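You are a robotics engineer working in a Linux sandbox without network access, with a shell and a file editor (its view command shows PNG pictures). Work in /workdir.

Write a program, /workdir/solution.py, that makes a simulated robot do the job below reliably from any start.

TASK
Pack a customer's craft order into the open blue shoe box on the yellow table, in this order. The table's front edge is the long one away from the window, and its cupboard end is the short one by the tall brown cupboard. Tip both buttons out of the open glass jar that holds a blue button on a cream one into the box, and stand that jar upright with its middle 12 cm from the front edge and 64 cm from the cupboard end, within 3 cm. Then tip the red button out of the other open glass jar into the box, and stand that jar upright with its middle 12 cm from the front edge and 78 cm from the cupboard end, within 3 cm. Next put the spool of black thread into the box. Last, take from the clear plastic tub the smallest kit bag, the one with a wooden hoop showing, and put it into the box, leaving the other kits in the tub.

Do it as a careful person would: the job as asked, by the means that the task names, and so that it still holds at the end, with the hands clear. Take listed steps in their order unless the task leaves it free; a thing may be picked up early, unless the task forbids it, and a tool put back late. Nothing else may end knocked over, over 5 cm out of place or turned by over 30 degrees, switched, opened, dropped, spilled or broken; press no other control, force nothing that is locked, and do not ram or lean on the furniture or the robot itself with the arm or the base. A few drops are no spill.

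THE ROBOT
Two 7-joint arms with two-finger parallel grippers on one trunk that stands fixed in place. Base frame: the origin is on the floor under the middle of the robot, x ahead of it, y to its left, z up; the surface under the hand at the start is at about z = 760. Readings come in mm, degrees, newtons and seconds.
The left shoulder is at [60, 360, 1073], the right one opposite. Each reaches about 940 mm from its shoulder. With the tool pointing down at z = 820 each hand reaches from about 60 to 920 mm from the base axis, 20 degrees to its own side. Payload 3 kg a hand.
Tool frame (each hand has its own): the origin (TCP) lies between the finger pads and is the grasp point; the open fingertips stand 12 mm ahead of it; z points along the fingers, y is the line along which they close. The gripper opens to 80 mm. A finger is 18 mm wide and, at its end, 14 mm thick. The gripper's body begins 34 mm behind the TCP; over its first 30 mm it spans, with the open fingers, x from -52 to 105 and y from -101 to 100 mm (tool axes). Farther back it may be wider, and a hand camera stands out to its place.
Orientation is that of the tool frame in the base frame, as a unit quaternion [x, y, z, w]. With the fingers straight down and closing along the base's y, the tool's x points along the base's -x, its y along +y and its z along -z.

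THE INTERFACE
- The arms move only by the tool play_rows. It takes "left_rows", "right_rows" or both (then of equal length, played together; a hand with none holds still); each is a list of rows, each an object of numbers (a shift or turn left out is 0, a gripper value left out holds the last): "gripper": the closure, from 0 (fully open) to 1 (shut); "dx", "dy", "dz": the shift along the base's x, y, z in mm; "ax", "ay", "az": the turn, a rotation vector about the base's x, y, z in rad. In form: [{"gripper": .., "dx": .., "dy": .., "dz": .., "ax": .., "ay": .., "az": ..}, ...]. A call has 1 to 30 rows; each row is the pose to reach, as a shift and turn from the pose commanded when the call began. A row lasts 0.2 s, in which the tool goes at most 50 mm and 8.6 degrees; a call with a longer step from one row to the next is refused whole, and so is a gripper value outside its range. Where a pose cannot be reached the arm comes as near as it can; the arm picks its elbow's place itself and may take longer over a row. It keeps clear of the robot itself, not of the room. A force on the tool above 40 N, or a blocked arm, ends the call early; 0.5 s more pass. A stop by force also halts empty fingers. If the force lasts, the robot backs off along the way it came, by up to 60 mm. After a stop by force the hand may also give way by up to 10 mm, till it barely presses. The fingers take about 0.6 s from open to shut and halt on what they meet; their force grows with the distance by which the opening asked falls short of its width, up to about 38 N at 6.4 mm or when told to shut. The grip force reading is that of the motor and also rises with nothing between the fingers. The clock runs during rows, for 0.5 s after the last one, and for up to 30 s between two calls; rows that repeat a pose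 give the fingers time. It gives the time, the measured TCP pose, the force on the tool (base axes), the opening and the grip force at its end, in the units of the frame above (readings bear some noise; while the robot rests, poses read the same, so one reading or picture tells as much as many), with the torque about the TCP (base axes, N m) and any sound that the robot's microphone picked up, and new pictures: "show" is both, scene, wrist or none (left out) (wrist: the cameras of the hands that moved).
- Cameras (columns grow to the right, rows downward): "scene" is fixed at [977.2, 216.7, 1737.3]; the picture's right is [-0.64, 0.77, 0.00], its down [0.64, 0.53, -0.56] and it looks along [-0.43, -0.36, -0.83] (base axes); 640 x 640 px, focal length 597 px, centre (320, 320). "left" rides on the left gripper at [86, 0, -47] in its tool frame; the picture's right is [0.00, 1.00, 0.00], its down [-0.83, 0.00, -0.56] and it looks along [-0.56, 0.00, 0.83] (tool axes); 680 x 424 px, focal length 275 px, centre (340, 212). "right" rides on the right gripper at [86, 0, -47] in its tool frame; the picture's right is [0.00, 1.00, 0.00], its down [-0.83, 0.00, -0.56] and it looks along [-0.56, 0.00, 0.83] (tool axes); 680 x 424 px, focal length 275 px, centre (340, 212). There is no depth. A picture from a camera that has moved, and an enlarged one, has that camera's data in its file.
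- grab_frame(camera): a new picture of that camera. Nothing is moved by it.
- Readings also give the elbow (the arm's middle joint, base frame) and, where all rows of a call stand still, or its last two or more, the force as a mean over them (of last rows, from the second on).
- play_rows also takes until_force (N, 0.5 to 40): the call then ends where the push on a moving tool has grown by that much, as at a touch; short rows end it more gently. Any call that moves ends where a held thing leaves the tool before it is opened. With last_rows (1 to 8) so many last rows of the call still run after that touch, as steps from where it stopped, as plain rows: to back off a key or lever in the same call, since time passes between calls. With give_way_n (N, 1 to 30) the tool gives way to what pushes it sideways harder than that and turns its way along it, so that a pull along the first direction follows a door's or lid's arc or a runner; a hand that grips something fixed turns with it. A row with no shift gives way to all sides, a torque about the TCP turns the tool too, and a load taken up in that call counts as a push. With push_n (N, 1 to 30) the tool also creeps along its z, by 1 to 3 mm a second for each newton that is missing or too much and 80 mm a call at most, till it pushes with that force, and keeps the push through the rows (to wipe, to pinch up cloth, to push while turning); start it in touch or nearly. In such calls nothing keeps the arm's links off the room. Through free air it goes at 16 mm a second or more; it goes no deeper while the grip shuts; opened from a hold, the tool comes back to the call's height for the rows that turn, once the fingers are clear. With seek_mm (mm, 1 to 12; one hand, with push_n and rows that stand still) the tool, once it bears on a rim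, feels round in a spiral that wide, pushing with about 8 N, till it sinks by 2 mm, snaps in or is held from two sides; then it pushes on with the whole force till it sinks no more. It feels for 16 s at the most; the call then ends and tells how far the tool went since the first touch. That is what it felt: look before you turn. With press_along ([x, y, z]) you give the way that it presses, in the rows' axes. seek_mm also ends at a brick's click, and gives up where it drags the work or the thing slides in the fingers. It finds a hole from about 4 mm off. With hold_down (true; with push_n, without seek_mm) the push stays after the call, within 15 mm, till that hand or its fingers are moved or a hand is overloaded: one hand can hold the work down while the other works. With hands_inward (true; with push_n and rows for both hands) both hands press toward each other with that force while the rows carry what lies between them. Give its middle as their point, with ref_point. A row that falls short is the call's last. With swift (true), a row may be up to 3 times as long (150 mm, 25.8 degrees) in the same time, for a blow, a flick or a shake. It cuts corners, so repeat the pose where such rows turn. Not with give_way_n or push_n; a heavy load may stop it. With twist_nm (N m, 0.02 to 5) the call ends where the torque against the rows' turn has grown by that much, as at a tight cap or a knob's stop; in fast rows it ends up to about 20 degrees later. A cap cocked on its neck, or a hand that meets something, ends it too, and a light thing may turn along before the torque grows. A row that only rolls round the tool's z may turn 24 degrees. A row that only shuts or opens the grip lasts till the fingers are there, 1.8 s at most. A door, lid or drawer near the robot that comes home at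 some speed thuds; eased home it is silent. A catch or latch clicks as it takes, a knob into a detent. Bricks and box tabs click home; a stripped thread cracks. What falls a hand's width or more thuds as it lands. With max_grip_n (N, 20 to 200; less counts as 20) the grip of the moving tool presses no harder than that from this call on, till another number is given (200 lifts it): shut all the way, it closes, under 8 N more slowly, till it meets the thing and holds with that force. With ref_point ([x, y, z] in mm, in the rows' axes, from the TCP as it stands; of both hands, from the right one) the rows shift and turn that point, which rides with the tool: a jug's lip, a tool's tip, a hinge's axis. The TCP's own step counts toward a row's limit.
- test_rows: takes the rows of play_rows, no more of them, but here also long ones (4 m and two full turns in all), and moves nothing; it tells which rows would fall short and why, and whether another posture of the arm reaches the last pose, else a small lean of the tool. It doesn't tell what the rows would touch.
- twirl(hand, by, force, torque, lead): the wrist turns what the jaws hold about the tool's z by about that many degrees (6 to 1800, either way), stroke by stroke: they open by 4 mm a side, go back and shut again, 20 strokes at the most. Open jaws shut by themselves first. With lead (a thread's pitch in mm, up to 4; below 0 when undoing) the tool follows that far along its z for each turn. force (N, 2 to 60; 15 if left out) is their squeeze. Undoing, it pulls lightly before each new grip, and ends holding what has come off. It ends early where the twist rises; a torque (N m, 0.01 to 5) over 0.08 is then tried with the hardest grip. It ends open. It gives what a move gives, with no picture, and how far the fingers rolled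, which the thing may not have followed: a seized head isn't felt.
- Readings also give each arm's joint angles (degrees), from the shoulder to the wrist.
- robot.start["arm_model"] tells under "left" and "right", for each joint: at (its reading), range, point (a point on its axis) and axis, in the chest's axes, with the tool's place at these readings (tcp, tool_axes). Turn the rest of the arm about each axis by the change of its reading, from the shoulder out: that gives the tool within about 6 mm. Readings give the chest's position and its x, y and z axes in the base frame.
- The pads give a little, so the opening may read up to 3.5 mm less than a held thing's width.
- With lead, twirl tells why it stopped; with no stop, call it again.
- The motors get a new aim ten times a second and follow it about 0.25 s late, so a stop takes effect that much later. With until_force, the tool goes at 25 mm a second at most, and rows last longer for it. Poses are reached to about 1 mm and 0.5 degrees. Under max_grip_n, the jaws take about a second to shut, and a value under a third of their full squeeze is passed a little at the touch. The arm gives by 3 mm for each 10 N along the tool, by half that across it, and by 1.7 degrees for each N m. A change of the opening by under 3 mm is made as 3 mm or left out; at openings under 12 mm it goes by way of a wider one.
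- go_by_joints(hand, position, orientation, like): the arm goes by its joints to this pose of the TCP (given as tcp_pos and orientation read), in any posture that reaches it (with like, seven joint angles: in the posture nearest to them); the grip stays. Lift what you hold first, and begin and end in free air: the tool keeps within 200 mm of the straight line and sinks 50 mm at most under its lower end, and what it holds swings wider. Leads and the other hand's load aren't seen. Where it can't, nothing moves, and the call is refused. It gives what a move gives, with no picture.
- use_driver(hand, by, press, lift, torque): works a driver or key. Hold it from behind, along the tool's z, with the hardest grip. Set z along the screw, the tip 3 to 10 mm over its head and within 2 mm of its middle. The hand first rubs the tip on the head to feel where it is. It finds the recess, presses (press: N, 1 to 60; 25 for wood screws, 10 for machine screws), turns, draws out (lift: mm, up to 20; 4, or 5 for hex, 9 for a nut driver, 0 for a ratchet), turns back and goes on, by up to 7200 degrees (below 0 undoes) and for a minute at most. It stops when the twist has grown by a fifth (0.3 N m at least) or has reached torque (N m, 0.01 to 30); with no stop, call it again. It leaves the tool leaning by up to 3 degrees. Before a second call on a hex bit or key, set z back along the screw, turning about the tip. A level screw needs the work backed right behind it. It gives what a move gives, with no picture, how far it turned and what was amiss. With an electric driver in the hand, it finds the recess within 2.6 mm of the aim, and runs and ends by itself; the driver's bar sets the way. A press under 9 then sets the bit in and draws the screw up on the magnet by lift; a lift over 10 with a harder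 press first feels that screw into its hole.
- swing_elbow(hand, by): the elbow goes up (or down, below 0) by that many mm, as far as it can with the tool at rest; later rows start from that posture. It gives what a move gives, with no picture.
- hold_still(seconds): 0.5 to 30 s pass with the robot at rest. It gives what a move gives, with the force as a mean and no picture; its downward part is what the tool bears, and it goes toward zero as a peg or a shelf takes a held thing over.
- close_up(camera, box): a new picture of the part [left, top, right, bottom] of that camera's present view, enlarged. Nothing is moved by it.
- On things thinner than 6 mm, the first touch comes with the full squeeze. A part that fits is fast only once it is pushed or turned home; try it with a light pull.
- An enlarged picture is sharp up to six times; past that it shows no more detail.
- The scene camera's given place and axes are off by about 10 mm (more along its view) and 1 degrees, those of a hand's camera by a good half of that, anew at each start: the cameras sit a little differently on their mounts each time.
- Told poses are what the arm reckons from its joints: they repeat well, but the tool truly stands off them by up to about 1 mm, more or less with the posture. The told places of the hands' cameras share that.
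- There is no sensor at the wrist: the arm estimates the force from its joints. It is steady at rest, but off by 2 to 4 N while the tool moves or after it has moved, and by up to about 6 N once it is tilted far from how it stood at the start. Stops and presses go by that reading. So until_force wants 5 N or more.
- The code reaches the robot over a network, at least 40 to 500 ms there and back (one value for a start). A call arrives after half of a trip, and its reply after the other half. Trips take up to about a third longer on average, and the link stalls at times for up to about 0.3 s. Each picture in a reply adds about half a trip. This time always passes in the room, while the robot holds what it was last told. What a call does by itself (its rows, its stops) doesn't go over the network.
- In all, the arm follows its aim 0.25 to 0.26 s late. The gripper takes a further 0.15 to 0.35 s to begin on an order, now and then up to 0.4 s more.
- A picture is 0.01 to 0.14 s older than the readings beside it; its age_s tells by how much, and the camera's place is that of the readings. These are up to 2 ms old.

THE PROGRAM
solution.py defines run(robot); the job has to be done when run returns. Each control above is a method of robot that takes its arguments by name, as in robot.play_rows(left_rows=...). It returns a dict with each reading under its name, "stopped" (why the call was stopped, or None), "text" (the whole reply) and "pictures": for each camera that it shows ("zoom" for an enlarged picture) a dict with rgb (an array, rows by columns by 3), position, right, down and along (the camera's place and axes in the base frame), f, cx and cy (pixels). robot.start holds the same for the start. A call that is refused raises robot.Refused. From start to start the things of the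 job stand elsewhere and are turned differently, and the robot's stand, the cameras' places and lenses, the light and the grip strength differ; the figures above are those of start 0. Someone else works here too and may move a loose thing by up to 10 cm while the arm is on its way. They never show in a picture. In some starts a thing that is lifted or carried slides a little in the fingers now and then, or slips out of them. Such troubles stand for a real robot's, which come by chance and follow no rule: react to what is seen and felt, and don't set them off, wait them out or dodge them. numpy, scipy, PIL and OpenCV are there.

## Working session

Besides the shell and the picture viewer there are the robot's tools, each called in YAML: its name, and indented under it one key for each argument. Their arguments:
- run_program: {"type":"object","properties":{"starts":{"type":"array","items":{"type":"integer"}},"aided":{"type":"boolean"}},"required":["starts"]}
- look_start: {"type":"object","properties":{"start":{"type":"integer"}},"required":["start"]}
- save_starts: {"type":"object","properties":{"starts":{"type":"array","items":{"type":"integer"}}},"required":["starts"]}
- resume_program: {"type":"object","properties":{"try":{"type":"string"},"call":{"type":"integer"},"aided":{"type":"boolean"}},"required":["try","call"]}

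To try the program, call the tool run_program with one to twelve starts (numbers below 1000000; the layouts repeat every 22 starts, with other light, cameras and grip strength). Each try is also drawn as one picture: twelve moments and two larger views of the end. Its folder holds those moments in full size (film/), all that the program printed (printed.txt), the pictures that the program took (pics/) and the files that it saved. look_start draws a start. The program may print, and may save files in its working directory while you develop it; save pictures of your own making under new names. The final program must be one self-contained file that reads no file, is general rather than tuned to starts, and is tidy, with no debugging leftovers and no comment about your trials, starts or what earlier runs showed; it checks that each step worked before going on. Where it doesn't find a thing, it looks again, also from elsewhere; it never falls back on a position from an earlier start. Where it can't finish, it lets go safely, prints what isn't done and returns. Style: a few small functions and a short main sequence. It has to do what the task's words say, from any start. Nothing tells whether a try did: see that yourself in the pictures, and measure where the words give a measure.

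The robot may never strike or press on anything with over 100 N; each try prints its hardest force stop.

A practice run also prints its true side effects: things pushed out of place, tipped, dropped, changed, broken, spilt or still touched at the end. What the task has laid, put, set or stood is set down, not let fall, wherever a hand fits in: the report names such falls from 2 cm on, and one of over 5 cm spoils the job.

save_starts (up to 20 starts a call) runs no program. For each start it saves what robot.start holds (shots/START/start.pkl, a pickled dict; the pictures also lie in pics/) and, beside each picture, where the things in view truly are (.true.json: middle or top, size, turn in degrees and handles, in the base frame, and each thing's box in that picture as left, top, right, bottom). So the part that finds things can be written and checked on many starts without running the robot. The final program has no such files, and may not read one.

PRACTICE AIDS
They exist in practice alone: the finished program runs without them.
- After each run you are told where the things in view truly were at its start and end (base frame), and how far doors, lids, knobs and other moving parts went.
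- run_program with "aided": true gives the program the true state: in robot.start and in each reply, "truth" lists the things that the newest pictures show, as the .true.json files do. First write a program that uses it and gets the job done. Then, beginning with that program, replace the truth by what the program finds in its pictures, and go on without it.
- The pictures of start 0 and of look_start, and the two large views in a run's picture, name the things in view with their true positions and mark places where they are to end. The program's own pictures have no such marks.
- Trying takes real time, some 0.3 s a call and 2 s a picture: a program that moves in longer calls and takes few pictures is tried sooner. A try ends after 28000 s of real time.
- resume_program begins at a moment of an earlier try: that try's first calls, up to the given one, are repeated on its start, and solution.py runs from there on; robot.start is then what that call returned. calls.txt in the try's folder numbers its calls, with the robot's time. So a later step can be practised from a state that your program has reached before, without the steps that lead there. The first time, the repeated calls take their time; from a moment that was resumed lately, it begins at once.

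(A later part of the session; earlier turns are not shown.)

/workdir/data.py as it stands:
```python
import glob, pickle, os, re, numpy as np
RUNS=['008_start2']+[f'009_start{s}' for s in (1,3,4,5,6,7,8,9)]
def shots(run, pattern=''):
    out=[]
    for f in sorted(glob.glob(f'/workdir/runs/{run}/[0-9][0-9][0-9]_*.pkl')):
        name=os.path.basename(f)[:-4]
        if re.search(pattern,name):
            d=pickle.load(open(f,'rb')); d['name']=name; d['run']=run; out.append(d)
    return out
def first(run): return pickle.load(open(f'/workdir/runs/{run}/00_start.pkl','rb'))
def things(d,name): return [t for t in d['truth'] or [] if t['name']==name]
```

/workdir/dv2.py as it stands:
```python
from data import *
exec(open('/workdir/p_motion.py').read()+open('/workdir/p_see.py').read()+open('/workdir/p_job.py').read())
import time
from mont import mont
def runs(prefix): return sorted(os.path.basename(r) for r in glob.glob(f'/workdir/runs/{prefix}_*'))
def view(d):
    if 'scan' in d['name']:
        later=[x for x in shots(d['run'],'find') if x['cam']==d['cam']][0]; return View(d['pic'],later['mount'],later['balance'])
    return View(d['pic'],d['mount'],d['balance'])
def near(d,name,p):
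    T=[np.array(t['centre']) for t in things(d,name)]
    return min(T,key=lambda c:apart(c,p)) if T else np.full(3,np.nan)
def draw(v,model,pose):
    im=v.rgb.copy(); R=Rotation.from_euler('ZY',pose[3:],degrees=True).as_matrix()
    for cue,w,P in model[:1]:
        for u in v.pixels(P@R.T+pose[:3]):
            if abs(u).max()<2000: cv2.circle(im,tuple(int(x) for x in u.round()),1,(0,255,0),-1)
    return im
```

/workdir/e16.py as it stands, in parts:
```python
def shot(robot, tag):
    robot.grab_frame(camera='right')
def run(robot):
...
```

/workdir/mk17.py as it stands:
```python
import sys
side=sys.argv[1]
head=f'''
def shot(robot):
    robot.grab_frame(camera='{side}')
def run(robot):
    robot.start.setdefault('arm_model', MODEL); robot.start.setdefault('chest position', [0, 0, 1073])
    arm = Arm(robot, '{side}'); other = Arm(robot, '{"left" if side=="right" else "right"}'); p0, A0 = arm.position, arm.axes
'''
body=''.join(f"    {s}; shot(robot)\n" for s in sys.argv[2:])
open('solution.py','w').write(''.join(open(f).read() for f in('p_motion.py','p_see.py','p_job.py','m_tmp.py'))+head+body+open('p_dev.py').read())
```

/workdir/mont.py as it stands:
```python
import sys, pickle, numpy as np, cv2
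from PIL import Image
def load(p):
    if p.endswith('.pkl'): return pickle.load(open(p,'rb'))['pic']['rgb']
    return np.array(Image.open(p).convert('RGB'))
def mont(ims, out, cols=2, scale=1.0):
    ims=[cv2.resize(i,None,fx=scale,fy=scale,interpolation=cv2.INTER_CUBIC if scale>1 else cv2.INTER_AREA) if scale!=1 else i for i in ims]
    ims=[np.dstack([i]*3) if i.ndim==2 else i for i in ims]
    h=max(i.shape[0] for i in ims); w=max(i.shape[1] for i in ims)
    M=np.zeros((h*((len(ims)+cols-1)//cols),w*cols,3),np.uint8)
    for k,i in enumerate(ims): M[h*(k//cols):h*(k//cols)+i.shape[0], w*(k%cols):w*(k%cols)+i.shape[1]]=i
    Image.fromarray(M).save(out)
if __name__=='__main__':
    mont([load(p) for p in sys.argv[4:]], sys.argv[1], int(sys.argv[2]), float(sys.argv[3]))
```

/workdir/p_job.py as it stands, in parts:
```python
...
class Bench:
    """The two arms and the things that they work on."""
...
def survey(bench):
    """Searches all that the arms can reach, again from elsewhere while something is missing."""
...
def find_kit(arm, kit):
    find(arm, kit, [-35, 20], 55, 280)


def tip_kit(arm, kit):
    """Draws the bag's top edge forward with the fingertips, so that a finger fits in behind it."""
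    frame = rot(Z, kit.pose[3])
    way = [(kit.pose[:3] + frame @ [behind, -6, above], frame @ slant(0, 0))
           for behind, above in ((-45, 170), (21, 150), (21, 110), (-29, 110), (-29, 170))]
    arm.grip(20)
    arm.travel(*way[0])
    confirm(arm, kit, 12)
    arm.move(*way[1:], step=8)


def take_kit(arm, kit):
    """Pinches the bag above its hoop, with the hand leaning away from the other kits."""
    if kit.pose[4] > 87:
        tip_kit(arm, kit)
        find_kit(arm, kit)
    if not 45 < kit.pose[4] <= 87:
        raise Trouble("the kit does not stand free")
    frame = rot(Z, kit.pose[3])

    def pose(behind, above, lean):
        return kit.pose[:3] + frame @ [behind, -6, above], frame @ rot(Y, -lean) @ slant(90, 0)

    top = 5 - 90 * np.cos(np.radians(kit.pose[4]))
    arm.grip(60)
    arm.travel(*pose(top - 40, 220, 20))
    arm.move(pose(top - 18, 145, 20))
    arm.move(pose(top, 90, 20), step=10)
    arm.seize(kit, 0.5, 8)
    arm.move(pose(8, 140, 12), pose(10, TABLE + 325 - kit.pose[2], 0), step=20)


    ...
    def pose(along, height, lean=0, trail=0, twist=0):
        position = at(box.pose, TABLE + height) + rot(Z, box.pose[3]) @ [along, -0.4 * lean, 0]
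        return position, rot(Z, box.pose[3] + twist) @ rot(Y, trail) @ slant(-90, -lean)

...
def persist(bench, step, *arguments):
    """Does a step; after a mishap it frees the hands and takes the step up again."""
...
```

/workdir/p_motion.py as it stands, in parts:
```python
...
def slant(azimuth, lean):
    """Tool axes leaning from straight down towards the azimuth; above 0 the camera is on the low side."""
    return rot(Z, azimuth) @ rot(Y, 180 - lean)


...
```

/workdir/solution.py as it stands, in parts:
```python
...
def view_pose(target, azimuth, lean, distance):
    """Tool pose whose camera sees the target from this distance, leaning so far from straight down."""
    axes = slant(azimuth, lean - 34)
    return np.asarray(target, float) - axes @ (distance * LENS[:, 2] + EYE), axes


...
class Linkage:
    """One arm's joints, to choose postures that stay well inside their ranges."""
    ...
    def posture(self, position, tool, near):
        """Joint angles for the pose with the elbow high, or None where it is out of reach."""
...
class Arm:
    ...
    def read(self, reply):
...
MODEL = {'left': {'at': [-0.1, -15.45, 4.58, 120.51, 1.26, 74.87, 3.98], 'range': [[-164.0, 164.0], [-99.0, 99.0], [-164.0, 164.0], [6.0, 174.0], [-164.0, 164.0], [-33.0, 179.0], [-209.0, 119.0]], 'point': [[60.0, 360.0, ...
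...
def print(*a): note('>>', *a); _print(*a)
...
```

View /workdir/v/a.png

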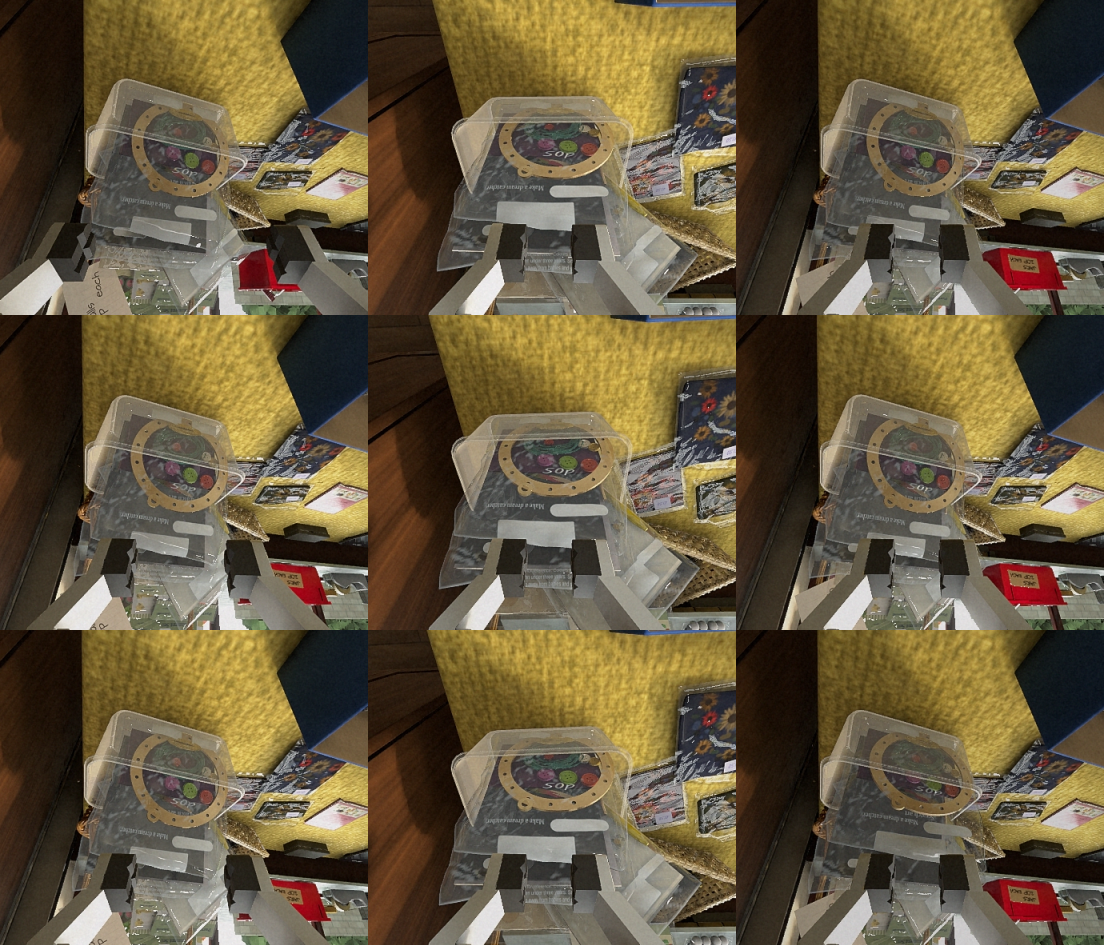

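```bash
cd /workdir && python mk17.py right "K=np.array([802,-301.3,836.7]); F=rot(Z,-1.5); W=lambda b,a:(K+F@[b,-6,a],F@slant(0,0)); other.travel(*view_pose((815,-300,945),-82,75,480)); zoom=lambda: robot.close_up(camera='left',box=[283,170,397,255]); zoom()" "arm.move(W(21,150),W(21,122),step=8); zoom()" "arm.move(W(21,110),step=8); zoom()" "arm.move(W(0,110),step=8); zoom()" "arm.move(W(-15,110),step=8); zoom()" "arm.move(W(-29,110),step=8); zoom()" && sed -i "s/^    robot.grab_frame(camera='right')$/    pass/" solution.py && python - <<'EOF'
exec(open('/workdir/solution.py').read())
L=Linkage({'arm_model':MODEL,'chest position':[0,0,1073]},'left')
print(L.posture(*view_pose((815,-300,945),-82,75,480),np.array(MODEL['left']['at'])), view_pose((815,-300,945),-82,75,480)[0])
EOF
```

```text
[  8.82105266  31.03369597   9.42832066  80.56524193  39.24835426
  56.74192634 -84.48191073] [ 763.75500603   64.62707855 1089.06626661]
```

resume_program:
  try: "050_start1008"
  call: 107
  aided: true

```text
start 1008: the program ran to its end; ended at 214 s after 12 calls; force stops 0; side effects: kit dream catcher is still touched; picture: runs/052_start1008/film.png
truly, at the start (base frame, mm): tall jam jar middle [700.0, 220.0, 804.0], turned -90.0 degrees; shoe box middle [580.0, -80.0, 818.0], turned -90.0 degrees; coat button middle [700.0, 220.0, 771.0], turned -90.0 degrees; coat button middle [700.0, 220.0, 766.0], turned -90.0 degrees; yellow table top [600.0, 420.0, 760.0], turned -90.0 degrees; tall jam jar middle [740.0, 350.0, 804.0], turned -90.0 degrees; coat button middle [740.0, 350.0, 766.0], turned -90.0 degrees; thread spool middle [741.0, 51.0, 781.0], turned -22.0 degrees; stock shoe box top [580.0, -80.0, 764.0], turned -90.0 degrees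; dream catcher kit middle [809.0, -314.0, 860.0], turned -90.0 degrees; colouring kit middle [863.0, -284.0, 891.0], turned -91.0 degrees; scratch art kit middle [834.0, -318.0, 867.0], turned -91.0 degrees; lolly stick kit middle [879.0, -320.0, 871.0], turned -89.0 degrees; handwritten price card middle [1009.0, -353.0, 1021.0], turned -90.0 degrees
truly, at the end (base frame, mm): tall jam jar middle [554.0, 199.0, 804.0], turned -90.0 degrees; shoe box middle [580.0, -80.0, 818.0], turned -90.0 degrees; coat button middle [616.0, -114.0, 766.0], turned -85.0 degrees; coat button middle [656.0, -127.0, 778.0], turned 2.0 degrees; tall jam jar middle [554.0, 341.0, 804.0], turned -90.0 degrees; coat button middle [621.0, -39.0, 766.0], turned 62.0 degrees; thread spool middle [574.0, -20.0, 778.0], turned 66.0 degrees; stock shoe box top [580.0, -80.0, 764.0], turned -90.0 degrees; dream catcher kit middle [799.0, -306.0, 858.0]; scratch art kit middle [833.0, -318.0, 867.0], turned -91.0 degrees; colouring kit middle [863.0, -284.0, 891.0], turned -91.0 degrees; lolly stick kit middle [879.0, -320.0, 871.0], turned -89.0 degrees; clear plastic tub middle [833.0, -317.0, 809.0], turned -90.0 degrees; handwritten price card middle [1009.0, -353.0, 1021.0], turned -90.0 degrees; foam egg middle [988.0, -325.0, 784.0], turned -90.0 degrees; handled wicker basket middle [1015.0, -315.0, 935.0], turned -90.0 degrees
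```

```bash
cd /workdir && rm -f v/a.png; cut -c1-70 runs/052_start1008/log.txt | grep -v look; python - <<'EOF'
from dv2 import *
S=shots('052_start1008','')
mont([cv2.resize(d['pic']['rgb'],(400,300)) for d in S],'v/a.png',3,1)
EOF
```

```text
#1 run-run go_b l t=206.0 p=[764,64,1089] Fz=-3.1 gap=60.2/0.1 q=[16,3
#3 run-run play r t=209.3 p=[823,-308,959] Fz=1.3 gap=20.2/0.0 q=[8,48
#5 run-run play r t=210.4 p=[822,-308,947] Fz=3.2 gap=20.2/0.0 q=[8,48
#7 run-run play r t=211.7 p=[802,-307,947] Fz=3.5 gap=20.2/0.0 q=[9,42
#9 run-run play r t=212.7 p=[787,-306,946] Fz=3.4 gap=20.2/0.1 q=[10,3
#11 run-run play r t=213.8 p=[773,-307,947] Fz=1.6 gap=20.2/0.1 q=[10,
```

View /workdir/v/a.png

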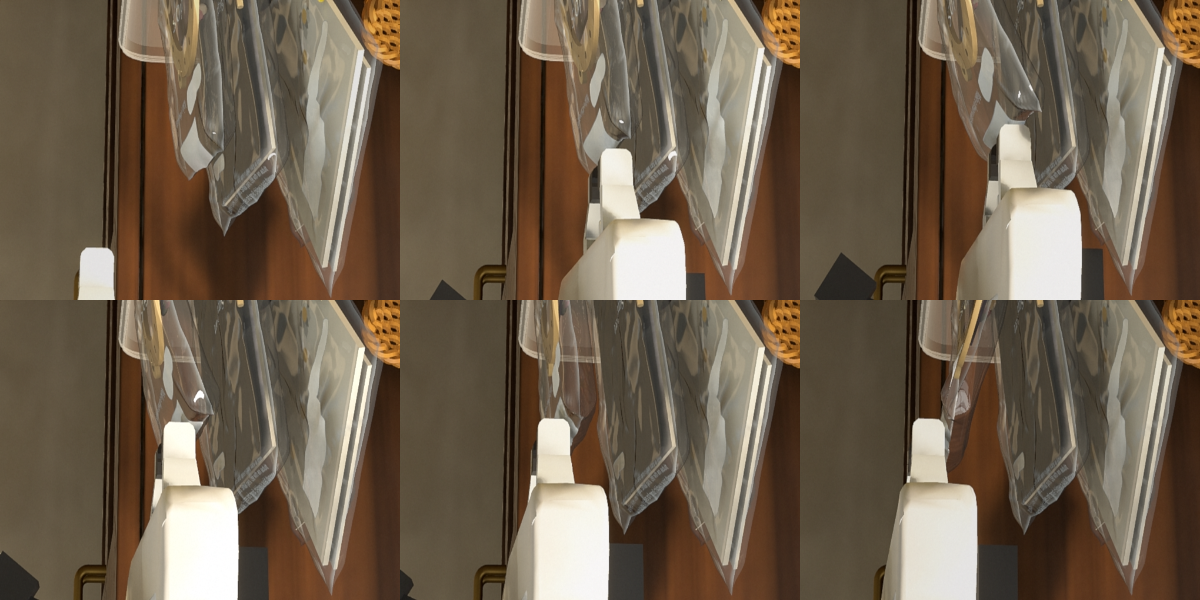

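```bash
cd /workdir && python - <<'EOF'
s=open('p_job.py').read()
s=s.replace("def tip_kit(arm, kit):","def tip_kit(arm, kit, depth):").replace("frame @ [behind, -6, above], frame @ slant(0, 0))","frame @ [behind, -6, above - depth], frame @ slant(0, 0))")
old='''    if kit.pose[4] > 87:
        tip_kit(arm, kit)
        find_kit(arm, kit)
'''
new='''    for depth in (0, 2, 4):
        if kit.pose[4] > 87:
            tip_kit(arm, kit, depth)
            find_kit(arm, kit)
'''
assert old in s; open('p_job.py','w').write(s.replace(old,new))
EOF
diff p_job.py p_job_049.py
cat > e18.py <<'EOF'
def run(robot):
    bench = Bench(robot); survey(bench); arm = bench.right
    find_kit(arm, bench.kit); tip_kit(arm, bench.kit, 4); find_kit(arm, bench.kit)
    print('after stroke', bench.kit.pose.round())
    persist(bench, pack_kit)
EOF
cat p_motion.py p_see.py p_job.py e18.py p_dev.py > solution.py
```

```text
317c317
< def tip_kit(arm, kit, depth):
---
> def tip_kit(arm, kit):
320c320
<     way = [(kit.pose[:3] + frame @ [behind, -6, above - depth], frame @ slant(0, 0))
---
>     way = [(kit.pose[:3] + frame @ [behind, -6, above], frame @ slant(0, 0))
330,333c330,332
<     for depth in (0, 2, 4):
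<         if kit.pose[4] > 87:
<             tip_kit(arm, kit, depth)
<             find_kit(arm, kit)
---
>     if kit.pose[4] > 87:
>         tip_kit(arm, kit)
>         find_kit(arm, kit)
```

run_program:
  starts: [1008,1001,1002,1013,1004,1006]
  aided: true

```text
start 1008: the program ran to its end; ended at 115 s after 53 calls; force stops 0; side effects: none; picture: runs/053_start1008/film.png
truly, at the start (base frame, mm): tall jam jar middle [700.0, 220.0, 804.0], turned -90.0 degrees; shoe box middle [580.0, -80.0, 818.0], turned -90.0 degrees; coat button middle [700.0, 220.0, 771.0], turned -90.0 degrees; coat button middle [700.0, 220.0, 766.0], turned -90.0 degrees; yellow table top [600.0, 420.0, 760.0], turned -90.0 degrees; tall jam jar middle [740.0, 350.0, 804.0], turned -90.0 degrees; coat button middle [740.0, 350.0, 766.0], turned -90.0 degrees; thread spool middle [741.0, 51.0, 781.0], turned -22.0 degrees; stock shoe box top [580.0, -80.0, 764.0], turned -90.0 degrees; dream catcher kit middle [809.0, -314.0, 860.0], turned -90.0 degrees; colouring kit middle [863.0, -284.0, 891.0], turned -91.0 degrees; scratch art kit middle [834.0, -318.0, 867.0], turned -91.0 degrees; lolly stick kit middle [879.0, -320.0, 871.0], turned -89.0 degrees; handwritten price card middle [1009.0, -353.0, 1021.0], turned -90.0 degrees
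truly, at the end (base frame, mm): tall jam jar middle [700.0, 220.0, 804.0], turned -90.0 degrees; shoe box middle [580.0, -80.0, 818.0], turned -90.0 degrees; coat button middle [700.0, 220.0, 771.0], turned -90.0 degrees; coat button middle [700.0, 220.0, 766.0], turned -90.0 degrees; yellow table top [600.0, 420.0, 760.0], turned -90.0 degrees; tall jam jar middle [740.0, 350.0, 804.0], turned -90.0 degrees; coat button middle [740.0, 350.0, 766.0], turned -90.0 degrees; thread spool middle [741.0, 51.0, 781.0], turned -22.0 degrees; stock shoe box top [580.0, -80.0, 764.0], turned -90.0 degrees; dream catcher kit middle [581.0, -119.0, 774.0]; colouring kit middle [863.0, -283.0, 891.0], turned -91.0 degrees; scratch art kit middle [833.0, -318.0, 867.0], turned -91.0 degrees; navy fabric pack middle [813.0, -68.0, 773.0], turned -85.0 degrees; lolly stick kit middle [880.0, -320.0, 871.0], turned -89.0 degrees; clear plastic tub middle [833.0, -317.0, 809.0], turned -90.0 degrees
after stroke [ 785. -301.  835.    1.   80.]

start 1001: the program ran to its end; ended at 116 s after 52 calls; force stops 0; side effects: none; picture: runs/053_start1001/film.png
truly, at the start (base frame, mm): tall jam jar middle [650.0, 220.0, 804.0], turned -90.0 degrees; shoe box middle [510.0, -88.0, 818.0], turned -113.0 degrees; coat button middle [650.0, 220.0, 771.0], turned -90.0 degrees; yellow table top [550.0, 420.0, 760.0], turned -90.0 degrees; tall jam jar middle [690.0, 350.0, 804.0], turned -90.0 degrees; coat button middle [690.0, 350.0, 766.0], turned -90.0 degrees; thread spool middle [758.0, 154.0, 781.0], turned -95.0 degrees; stock shoe box top [510.0, -88.0, 764.0], turned -113.0 degrees; dream catcher kit middle [759.0, -314.0, 860.0], turned -90.0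 degrees
truly, at the end (base frame, mm): tall jam jar middle [650.0, 220.0, 804.0], turned -90.0 degrees; shoe box middle [510.0, -88.0, 818.0], turned -113.0 degrees; coat button middle [650.0, 220.0, 771.0], turned -90.0 degrees; yellow table top [550.0, 420.0, 760.0], turned -90.0 degrees; tall jam jar middle [690.0, 350.0, 804.0], turned -90.0 degrees; coat button middle [690.0, 350.0, 766.0], turned -90.0 degrees; thread spool middle [758.0, 154.0, 781.0], turned -95.0 degrees; stock shoe box top [510.0, -88.0, 764.0], turned -113.0 degrees; dream catcher kit middle [502.0, -123.0, 774.0]; scratch art kit middle [784.0, -318.0, 867.0], turned -91.0 degrees; colouring kit middle [813.0, -283.0, 891.0], turned -91.0 degrees
truly, parts that move: left stock cupboard door turns from 0 (shut) to 92 (open) degrees: 0 at the start, 0 to 0 on the way, 0 at the end
after stroke [ 737. -301.  834.    1.   77.]

start 1002: the program ran to its end; ended at 135 s after 60 calls; force stops 0; side effects: none; picture: runs/053_start1002/film.png
truly, at the start (base frame, mm): tall jam jar middle [650.0, 120.0, 804.0], turned -90.0 degrees; shoe box middle [530.0, -158.0, 818.0], turned 92.0 degrees; coat button middle [650.0, 120.0, 771.0], turned -90.0 degrees; yellow table top [550.0, 320.0, 760.0], turned -90.0 degrees; tall jam jar middle [690.0, 250.0, 804.0], turned -90.0 degrees; coat button middle [690.0, 250.0, 766.0], turned -90.0 degrees; thread spool middle [717.0, 49.0, 781.0], turned 163.0 degrees; stock shoe box top [530.0, -158.0, 764.0], turned 92.0 degrees; dream catcher kit middle [759.0, -414.0, 860.0], turned -90.0 degrees
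truly, at the end (base frame, mm): tall jam jar middle [650.0, 120.0, 804.0], turned -90.0 degrees; shoe box middle [530.0, -158.0, 818.0], turned 92.0 degrees; coat button middle [650.0, 120.0, 771.0], turned -90.0 degrees; yellow table top [550.0, 320.0, 760.0], turned -90.0 degrees; tall jam jar middle [690.0, 250.0, 804.0], turned -90.0 degrees; coat button middle [690.0, 250.0, 766.0], turned -90.0 degrees; thread spool middle [717.0, 49.0, 781.0], turned 163.0 degrees; stock shoe box top [530.0, -158.0, 764.0], turned 92.0 degrees; dream catcher kit middle [543.0, -190.0, 774.0]; colouring kit middle [813.0, -383.0, 890.0], turned -91.0 degrees; scratch art kit middle [784.0, -418.0, 867.0], turned -91.0 degrees; navy fabric pack middle [763.0, -168.0, 773.0], turned -85.0 degrees; lolly stick kit middle [829.0, -420.0, 871.0], turned -89.0 degrees; clear plastic tub middle [783.0, -417.0, 809.0], turned -90.0 degrees
after stroke [ 750. -400.  837.   -3.   97.]

start 1013: the program ran to its end; ended at 114 s after 53 calls; force stops 0; side effects: none; picture: runs/053_start1013/film.png
truly, at the start (base frame, mm): tall jam jar middle [600.0, 170.0, 804.0], turned -90.0 degrees; shoe box middle [480.0, -130.0, 818.0], turned -90.0 degrees; coat button middle [600.0, 170.0, 771.0], turned -90.0 degrees; yellow table top [500.0, 370.0, 760.0], turned -90.0 degrees; tall jam jar middle [640.0, 300.0, 804.0], turned -90.0 degrees; coat button middle [640.0, 300.0, 766.0], turned -90.0 degrees; thread spool middle [703.0, 111.0, 781.0], turned 113.0 degrees; stock shoe box top [480.0, -130.0, 764.0], turned -90.0 degrees; dream catcher kit middle [709.0, -364.0, 860.0], turned -90.0 degrees; colouring kit middle [763.0, -334.0, 891.0], turned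 -91.0 degrees; handwritten price card middle [909.0, -403.0, 1021.0], turned -90.0 degrees; scratch art kit middle [733.0, -368.0, 867.0], turned -91.0 degrees; lolly stick kit middle [779.0, -370.0, 871.0], turned -89.0 degrees
truly, at the end (base frame, mm): tall jam jar middle [600.0, 170.0, 804.0], turned -90.0 degrees; shoe box middle [482.0, -131.0, 818.0], turned -90.0 degrees; coat button middle [600.0, 170.0, 771.0], turned -90.0 degrees; yellow table top [500.0, 370.0, 760.0], turned -90.0 degrees; tall jam jar middle [640.0, 300.0, 804.0], turned -90.0 degrees; coat button middle [640.0, 300.0, 766.0], turned -90.0 degrees; thread spool middle [703.0, 111.0, 781.0], turned 113.0 degrees; stock shoe box top [482.0, -131.0, 764.0], turned -90.0 degrees; dream catcher kit middle [489.0, -155.0, 775.0]; colouring kit middle [763.0, -333.0, 891.0], turned -91.0 degrees; scratch art kit middle [733.0, -368.0, 867.0], turned -91.0 degrees; navy fabric pack middle [713.0, -118.0, 773.0], turned -85.0 degrees; lolly stick kit middle [779.0, -370.0, 871.0], turned -89.0 degrees; clear plastic tub middle [733.0, -367.0, 809.0], turned -90.0 degrees
truly, parts that move: left stock cupboard door turns from 0 (shut) to 92 (open) degrees: 0 at the start, 0 to 0 on the way, 0 at the end
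after stroke [ 686. -352.  835.    0.   81.]

start 1004: the program ran to its end; ended at 112 s after 53 calls; force stops 0; side effects: none; picture: runs/053_start1004/film.png
truly, at the start (base frame, mm): tall jam jar middle [650.0, 220.0, 804.0], turned -90.0 degrees; shoe box middle [530.0, -80.0, 818.0], turned -90.0 degrees; coat button middle [650.0, 220.0, 771.0], turned -90.0 degrees; yellow table top [550.0, 420.0, 760.0], turned -90.0 degrees; tall jam jar middle [690.0, 350.0, 804.0], turned -90.0 degrees; coat button middle [690.0, 350.0, 766.0], turned -90.0 degrees; thread spool middle [711.0, 78.0, 781.0], turned -134.0 degrees; stock shoe box top [530.0, -80.0, 764.0], turned -90.0 degrees; dream catcher kit middle [759.0, -314.0, 860.0], turned -90.0 degrees
truly, at the end (base frame, mm): tall jam jar middle [650.0, 220.0, 804.0], turned -90.0 degrees; shoe box middle [530.0, -80.0, 818.0], turned -90.0 degrees; coat button middle [650.0, 220.0, 771.0], turned -90.0 degrees; yellow table top [550.0, 420.0, 760.0], turned -90.0 degrees; tall jam jar middle [690.0, 350.0, 804.0], turned -90.0 degrees; coat button middle [690.0, 350.0, 766.0], turned -90.0 degrees; thread spool middle [711.0, 78.0, 781.0], turned -134.0 degrees; stock shoe box top [530.0, -80.0, 764.0], turned -90.0 degrees; dream catcher kit middle [525.0, -116.0, 774.0]; colouring kit middle [813.0, -283.0, 891.0], turned -91.0 degrees; scratch art kit middle [783.0, -318.0, 867.0], turned -91.0 degrees; navy fabric pack middle [763.0, -68.0, 773.0], turned -85.0 degrees; lolly stick kit middle [830.0, -320.0, 871.0], turned -89.0 degrees; clear plastic tub middle [783.0, -317.0, 809.0], turned -90.0 degrees
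truly, parts that move: left stock cupboard door turns from 0 (shut) to 92 (open) degrees: 0 at the start, 0 to 0 on the way, 0 at the end
after stroke [ 736. -303.  835.    1.   80.]

start 1006: the program ran to its end; ended at 130 s after 52 calls; force stops 0; side effects: none; picture: runs/053_start1006/film.png
truly, at the start (base frame, mm): tall jam jar middle [650.0, 170.0, 804.0], turned -90.0 degrees; shoe box middle [530.0, -130.0, 818.0], turned -90.0 degrees; coat button middle [650.0, 170.0, 771.0], turned -90.0 degrees; coat button middle [650.0, 170.0, 766.0], turned -90.0 degrees; yellow table top [550.0, 370.0, 760.0], turned -90.0 degrees; tall jam jar middle [690.0, 300.0, 804.0], turned -90.0 degrees; coat button middle [690.0, 300.0, 766.0], turned -90.0 degrees; thread spool middle [703.0, 10.0, 781.0], turned 47.0 degrees; stock shoe box top [530.0, -130.0, 764.0], turned -90.0 degrees; dream catcher kit middle [759.0, -364.0, 860.0], turned -90.0 degrees; colouring kit middle [813.0, -334.0, 891.0], turned -91.0 degrees; scratch art kit middle [783.0, -368.0, 867.0], turned -91.0 degrees; lolly stick kit middle [829.0, -370.0, 871.0], turned -89.0 degrees; navy fabric pack middle [763.0, -118.0, 773.0], turned -85.0 degrees; handwritten price card middle [959.0, -403.0, 1021.0], turned -90.0 degrees
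truly, at the end (base frame, mm): tall jam jar middle [650.0, 170.0, 804.0], turned -90.0 degrees; shoe box middle [530.0, -130.0, 818.0], turned -90.0 degrees; coat button middle [650.0, 170.0, 771.0], turned -90.0 degrees; coat button middle [650.0, 170.0, 766.0], turned -90.0 degrees; yellow table top [550.0, 370.0, 760.0], turned -90.0 degrees; tall jam jar middle [690.0, 300.0, 804.0], turned -90.0 degrees; coat button middle [690.0, 300.0, 766.0], turned -90.0 degrees; thread spool middle [703.0, 10.0, 781.0], turned 47.0 degrees; stock shoe box top [530.0, -130.0, 764.0], turned -90.0 degrees; dream catcher kit middle [525.0, -173.0, 774.0]; colouring kit middle [813.0, -333.0, 891.0], turned -91.0 degrees; scratch art kit middle [783.0, -368.0, 867.0], turned -91.0 degrees; navy fabric pack middle [763.0, -118.0, 773.0], turned -85.0 degrees; lolly stick kit middle [829.0, -370.0, 871.0], turned -89.0 degrees; clear plastic tub middle [783.0, -367.0, 809.0], turned -90.0 degrees
after stroke [ 735. -351.  835.    0.   80.]
```

```bash
cd /workdir && cat p_motion.py p_see.py p_job.py > solution.py && cp solution.py final_v2.py && awk 'length>120' solution.py; python -c "import ast;ast.parse(open('solution.py').read())"
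```

```text
(no output)
```

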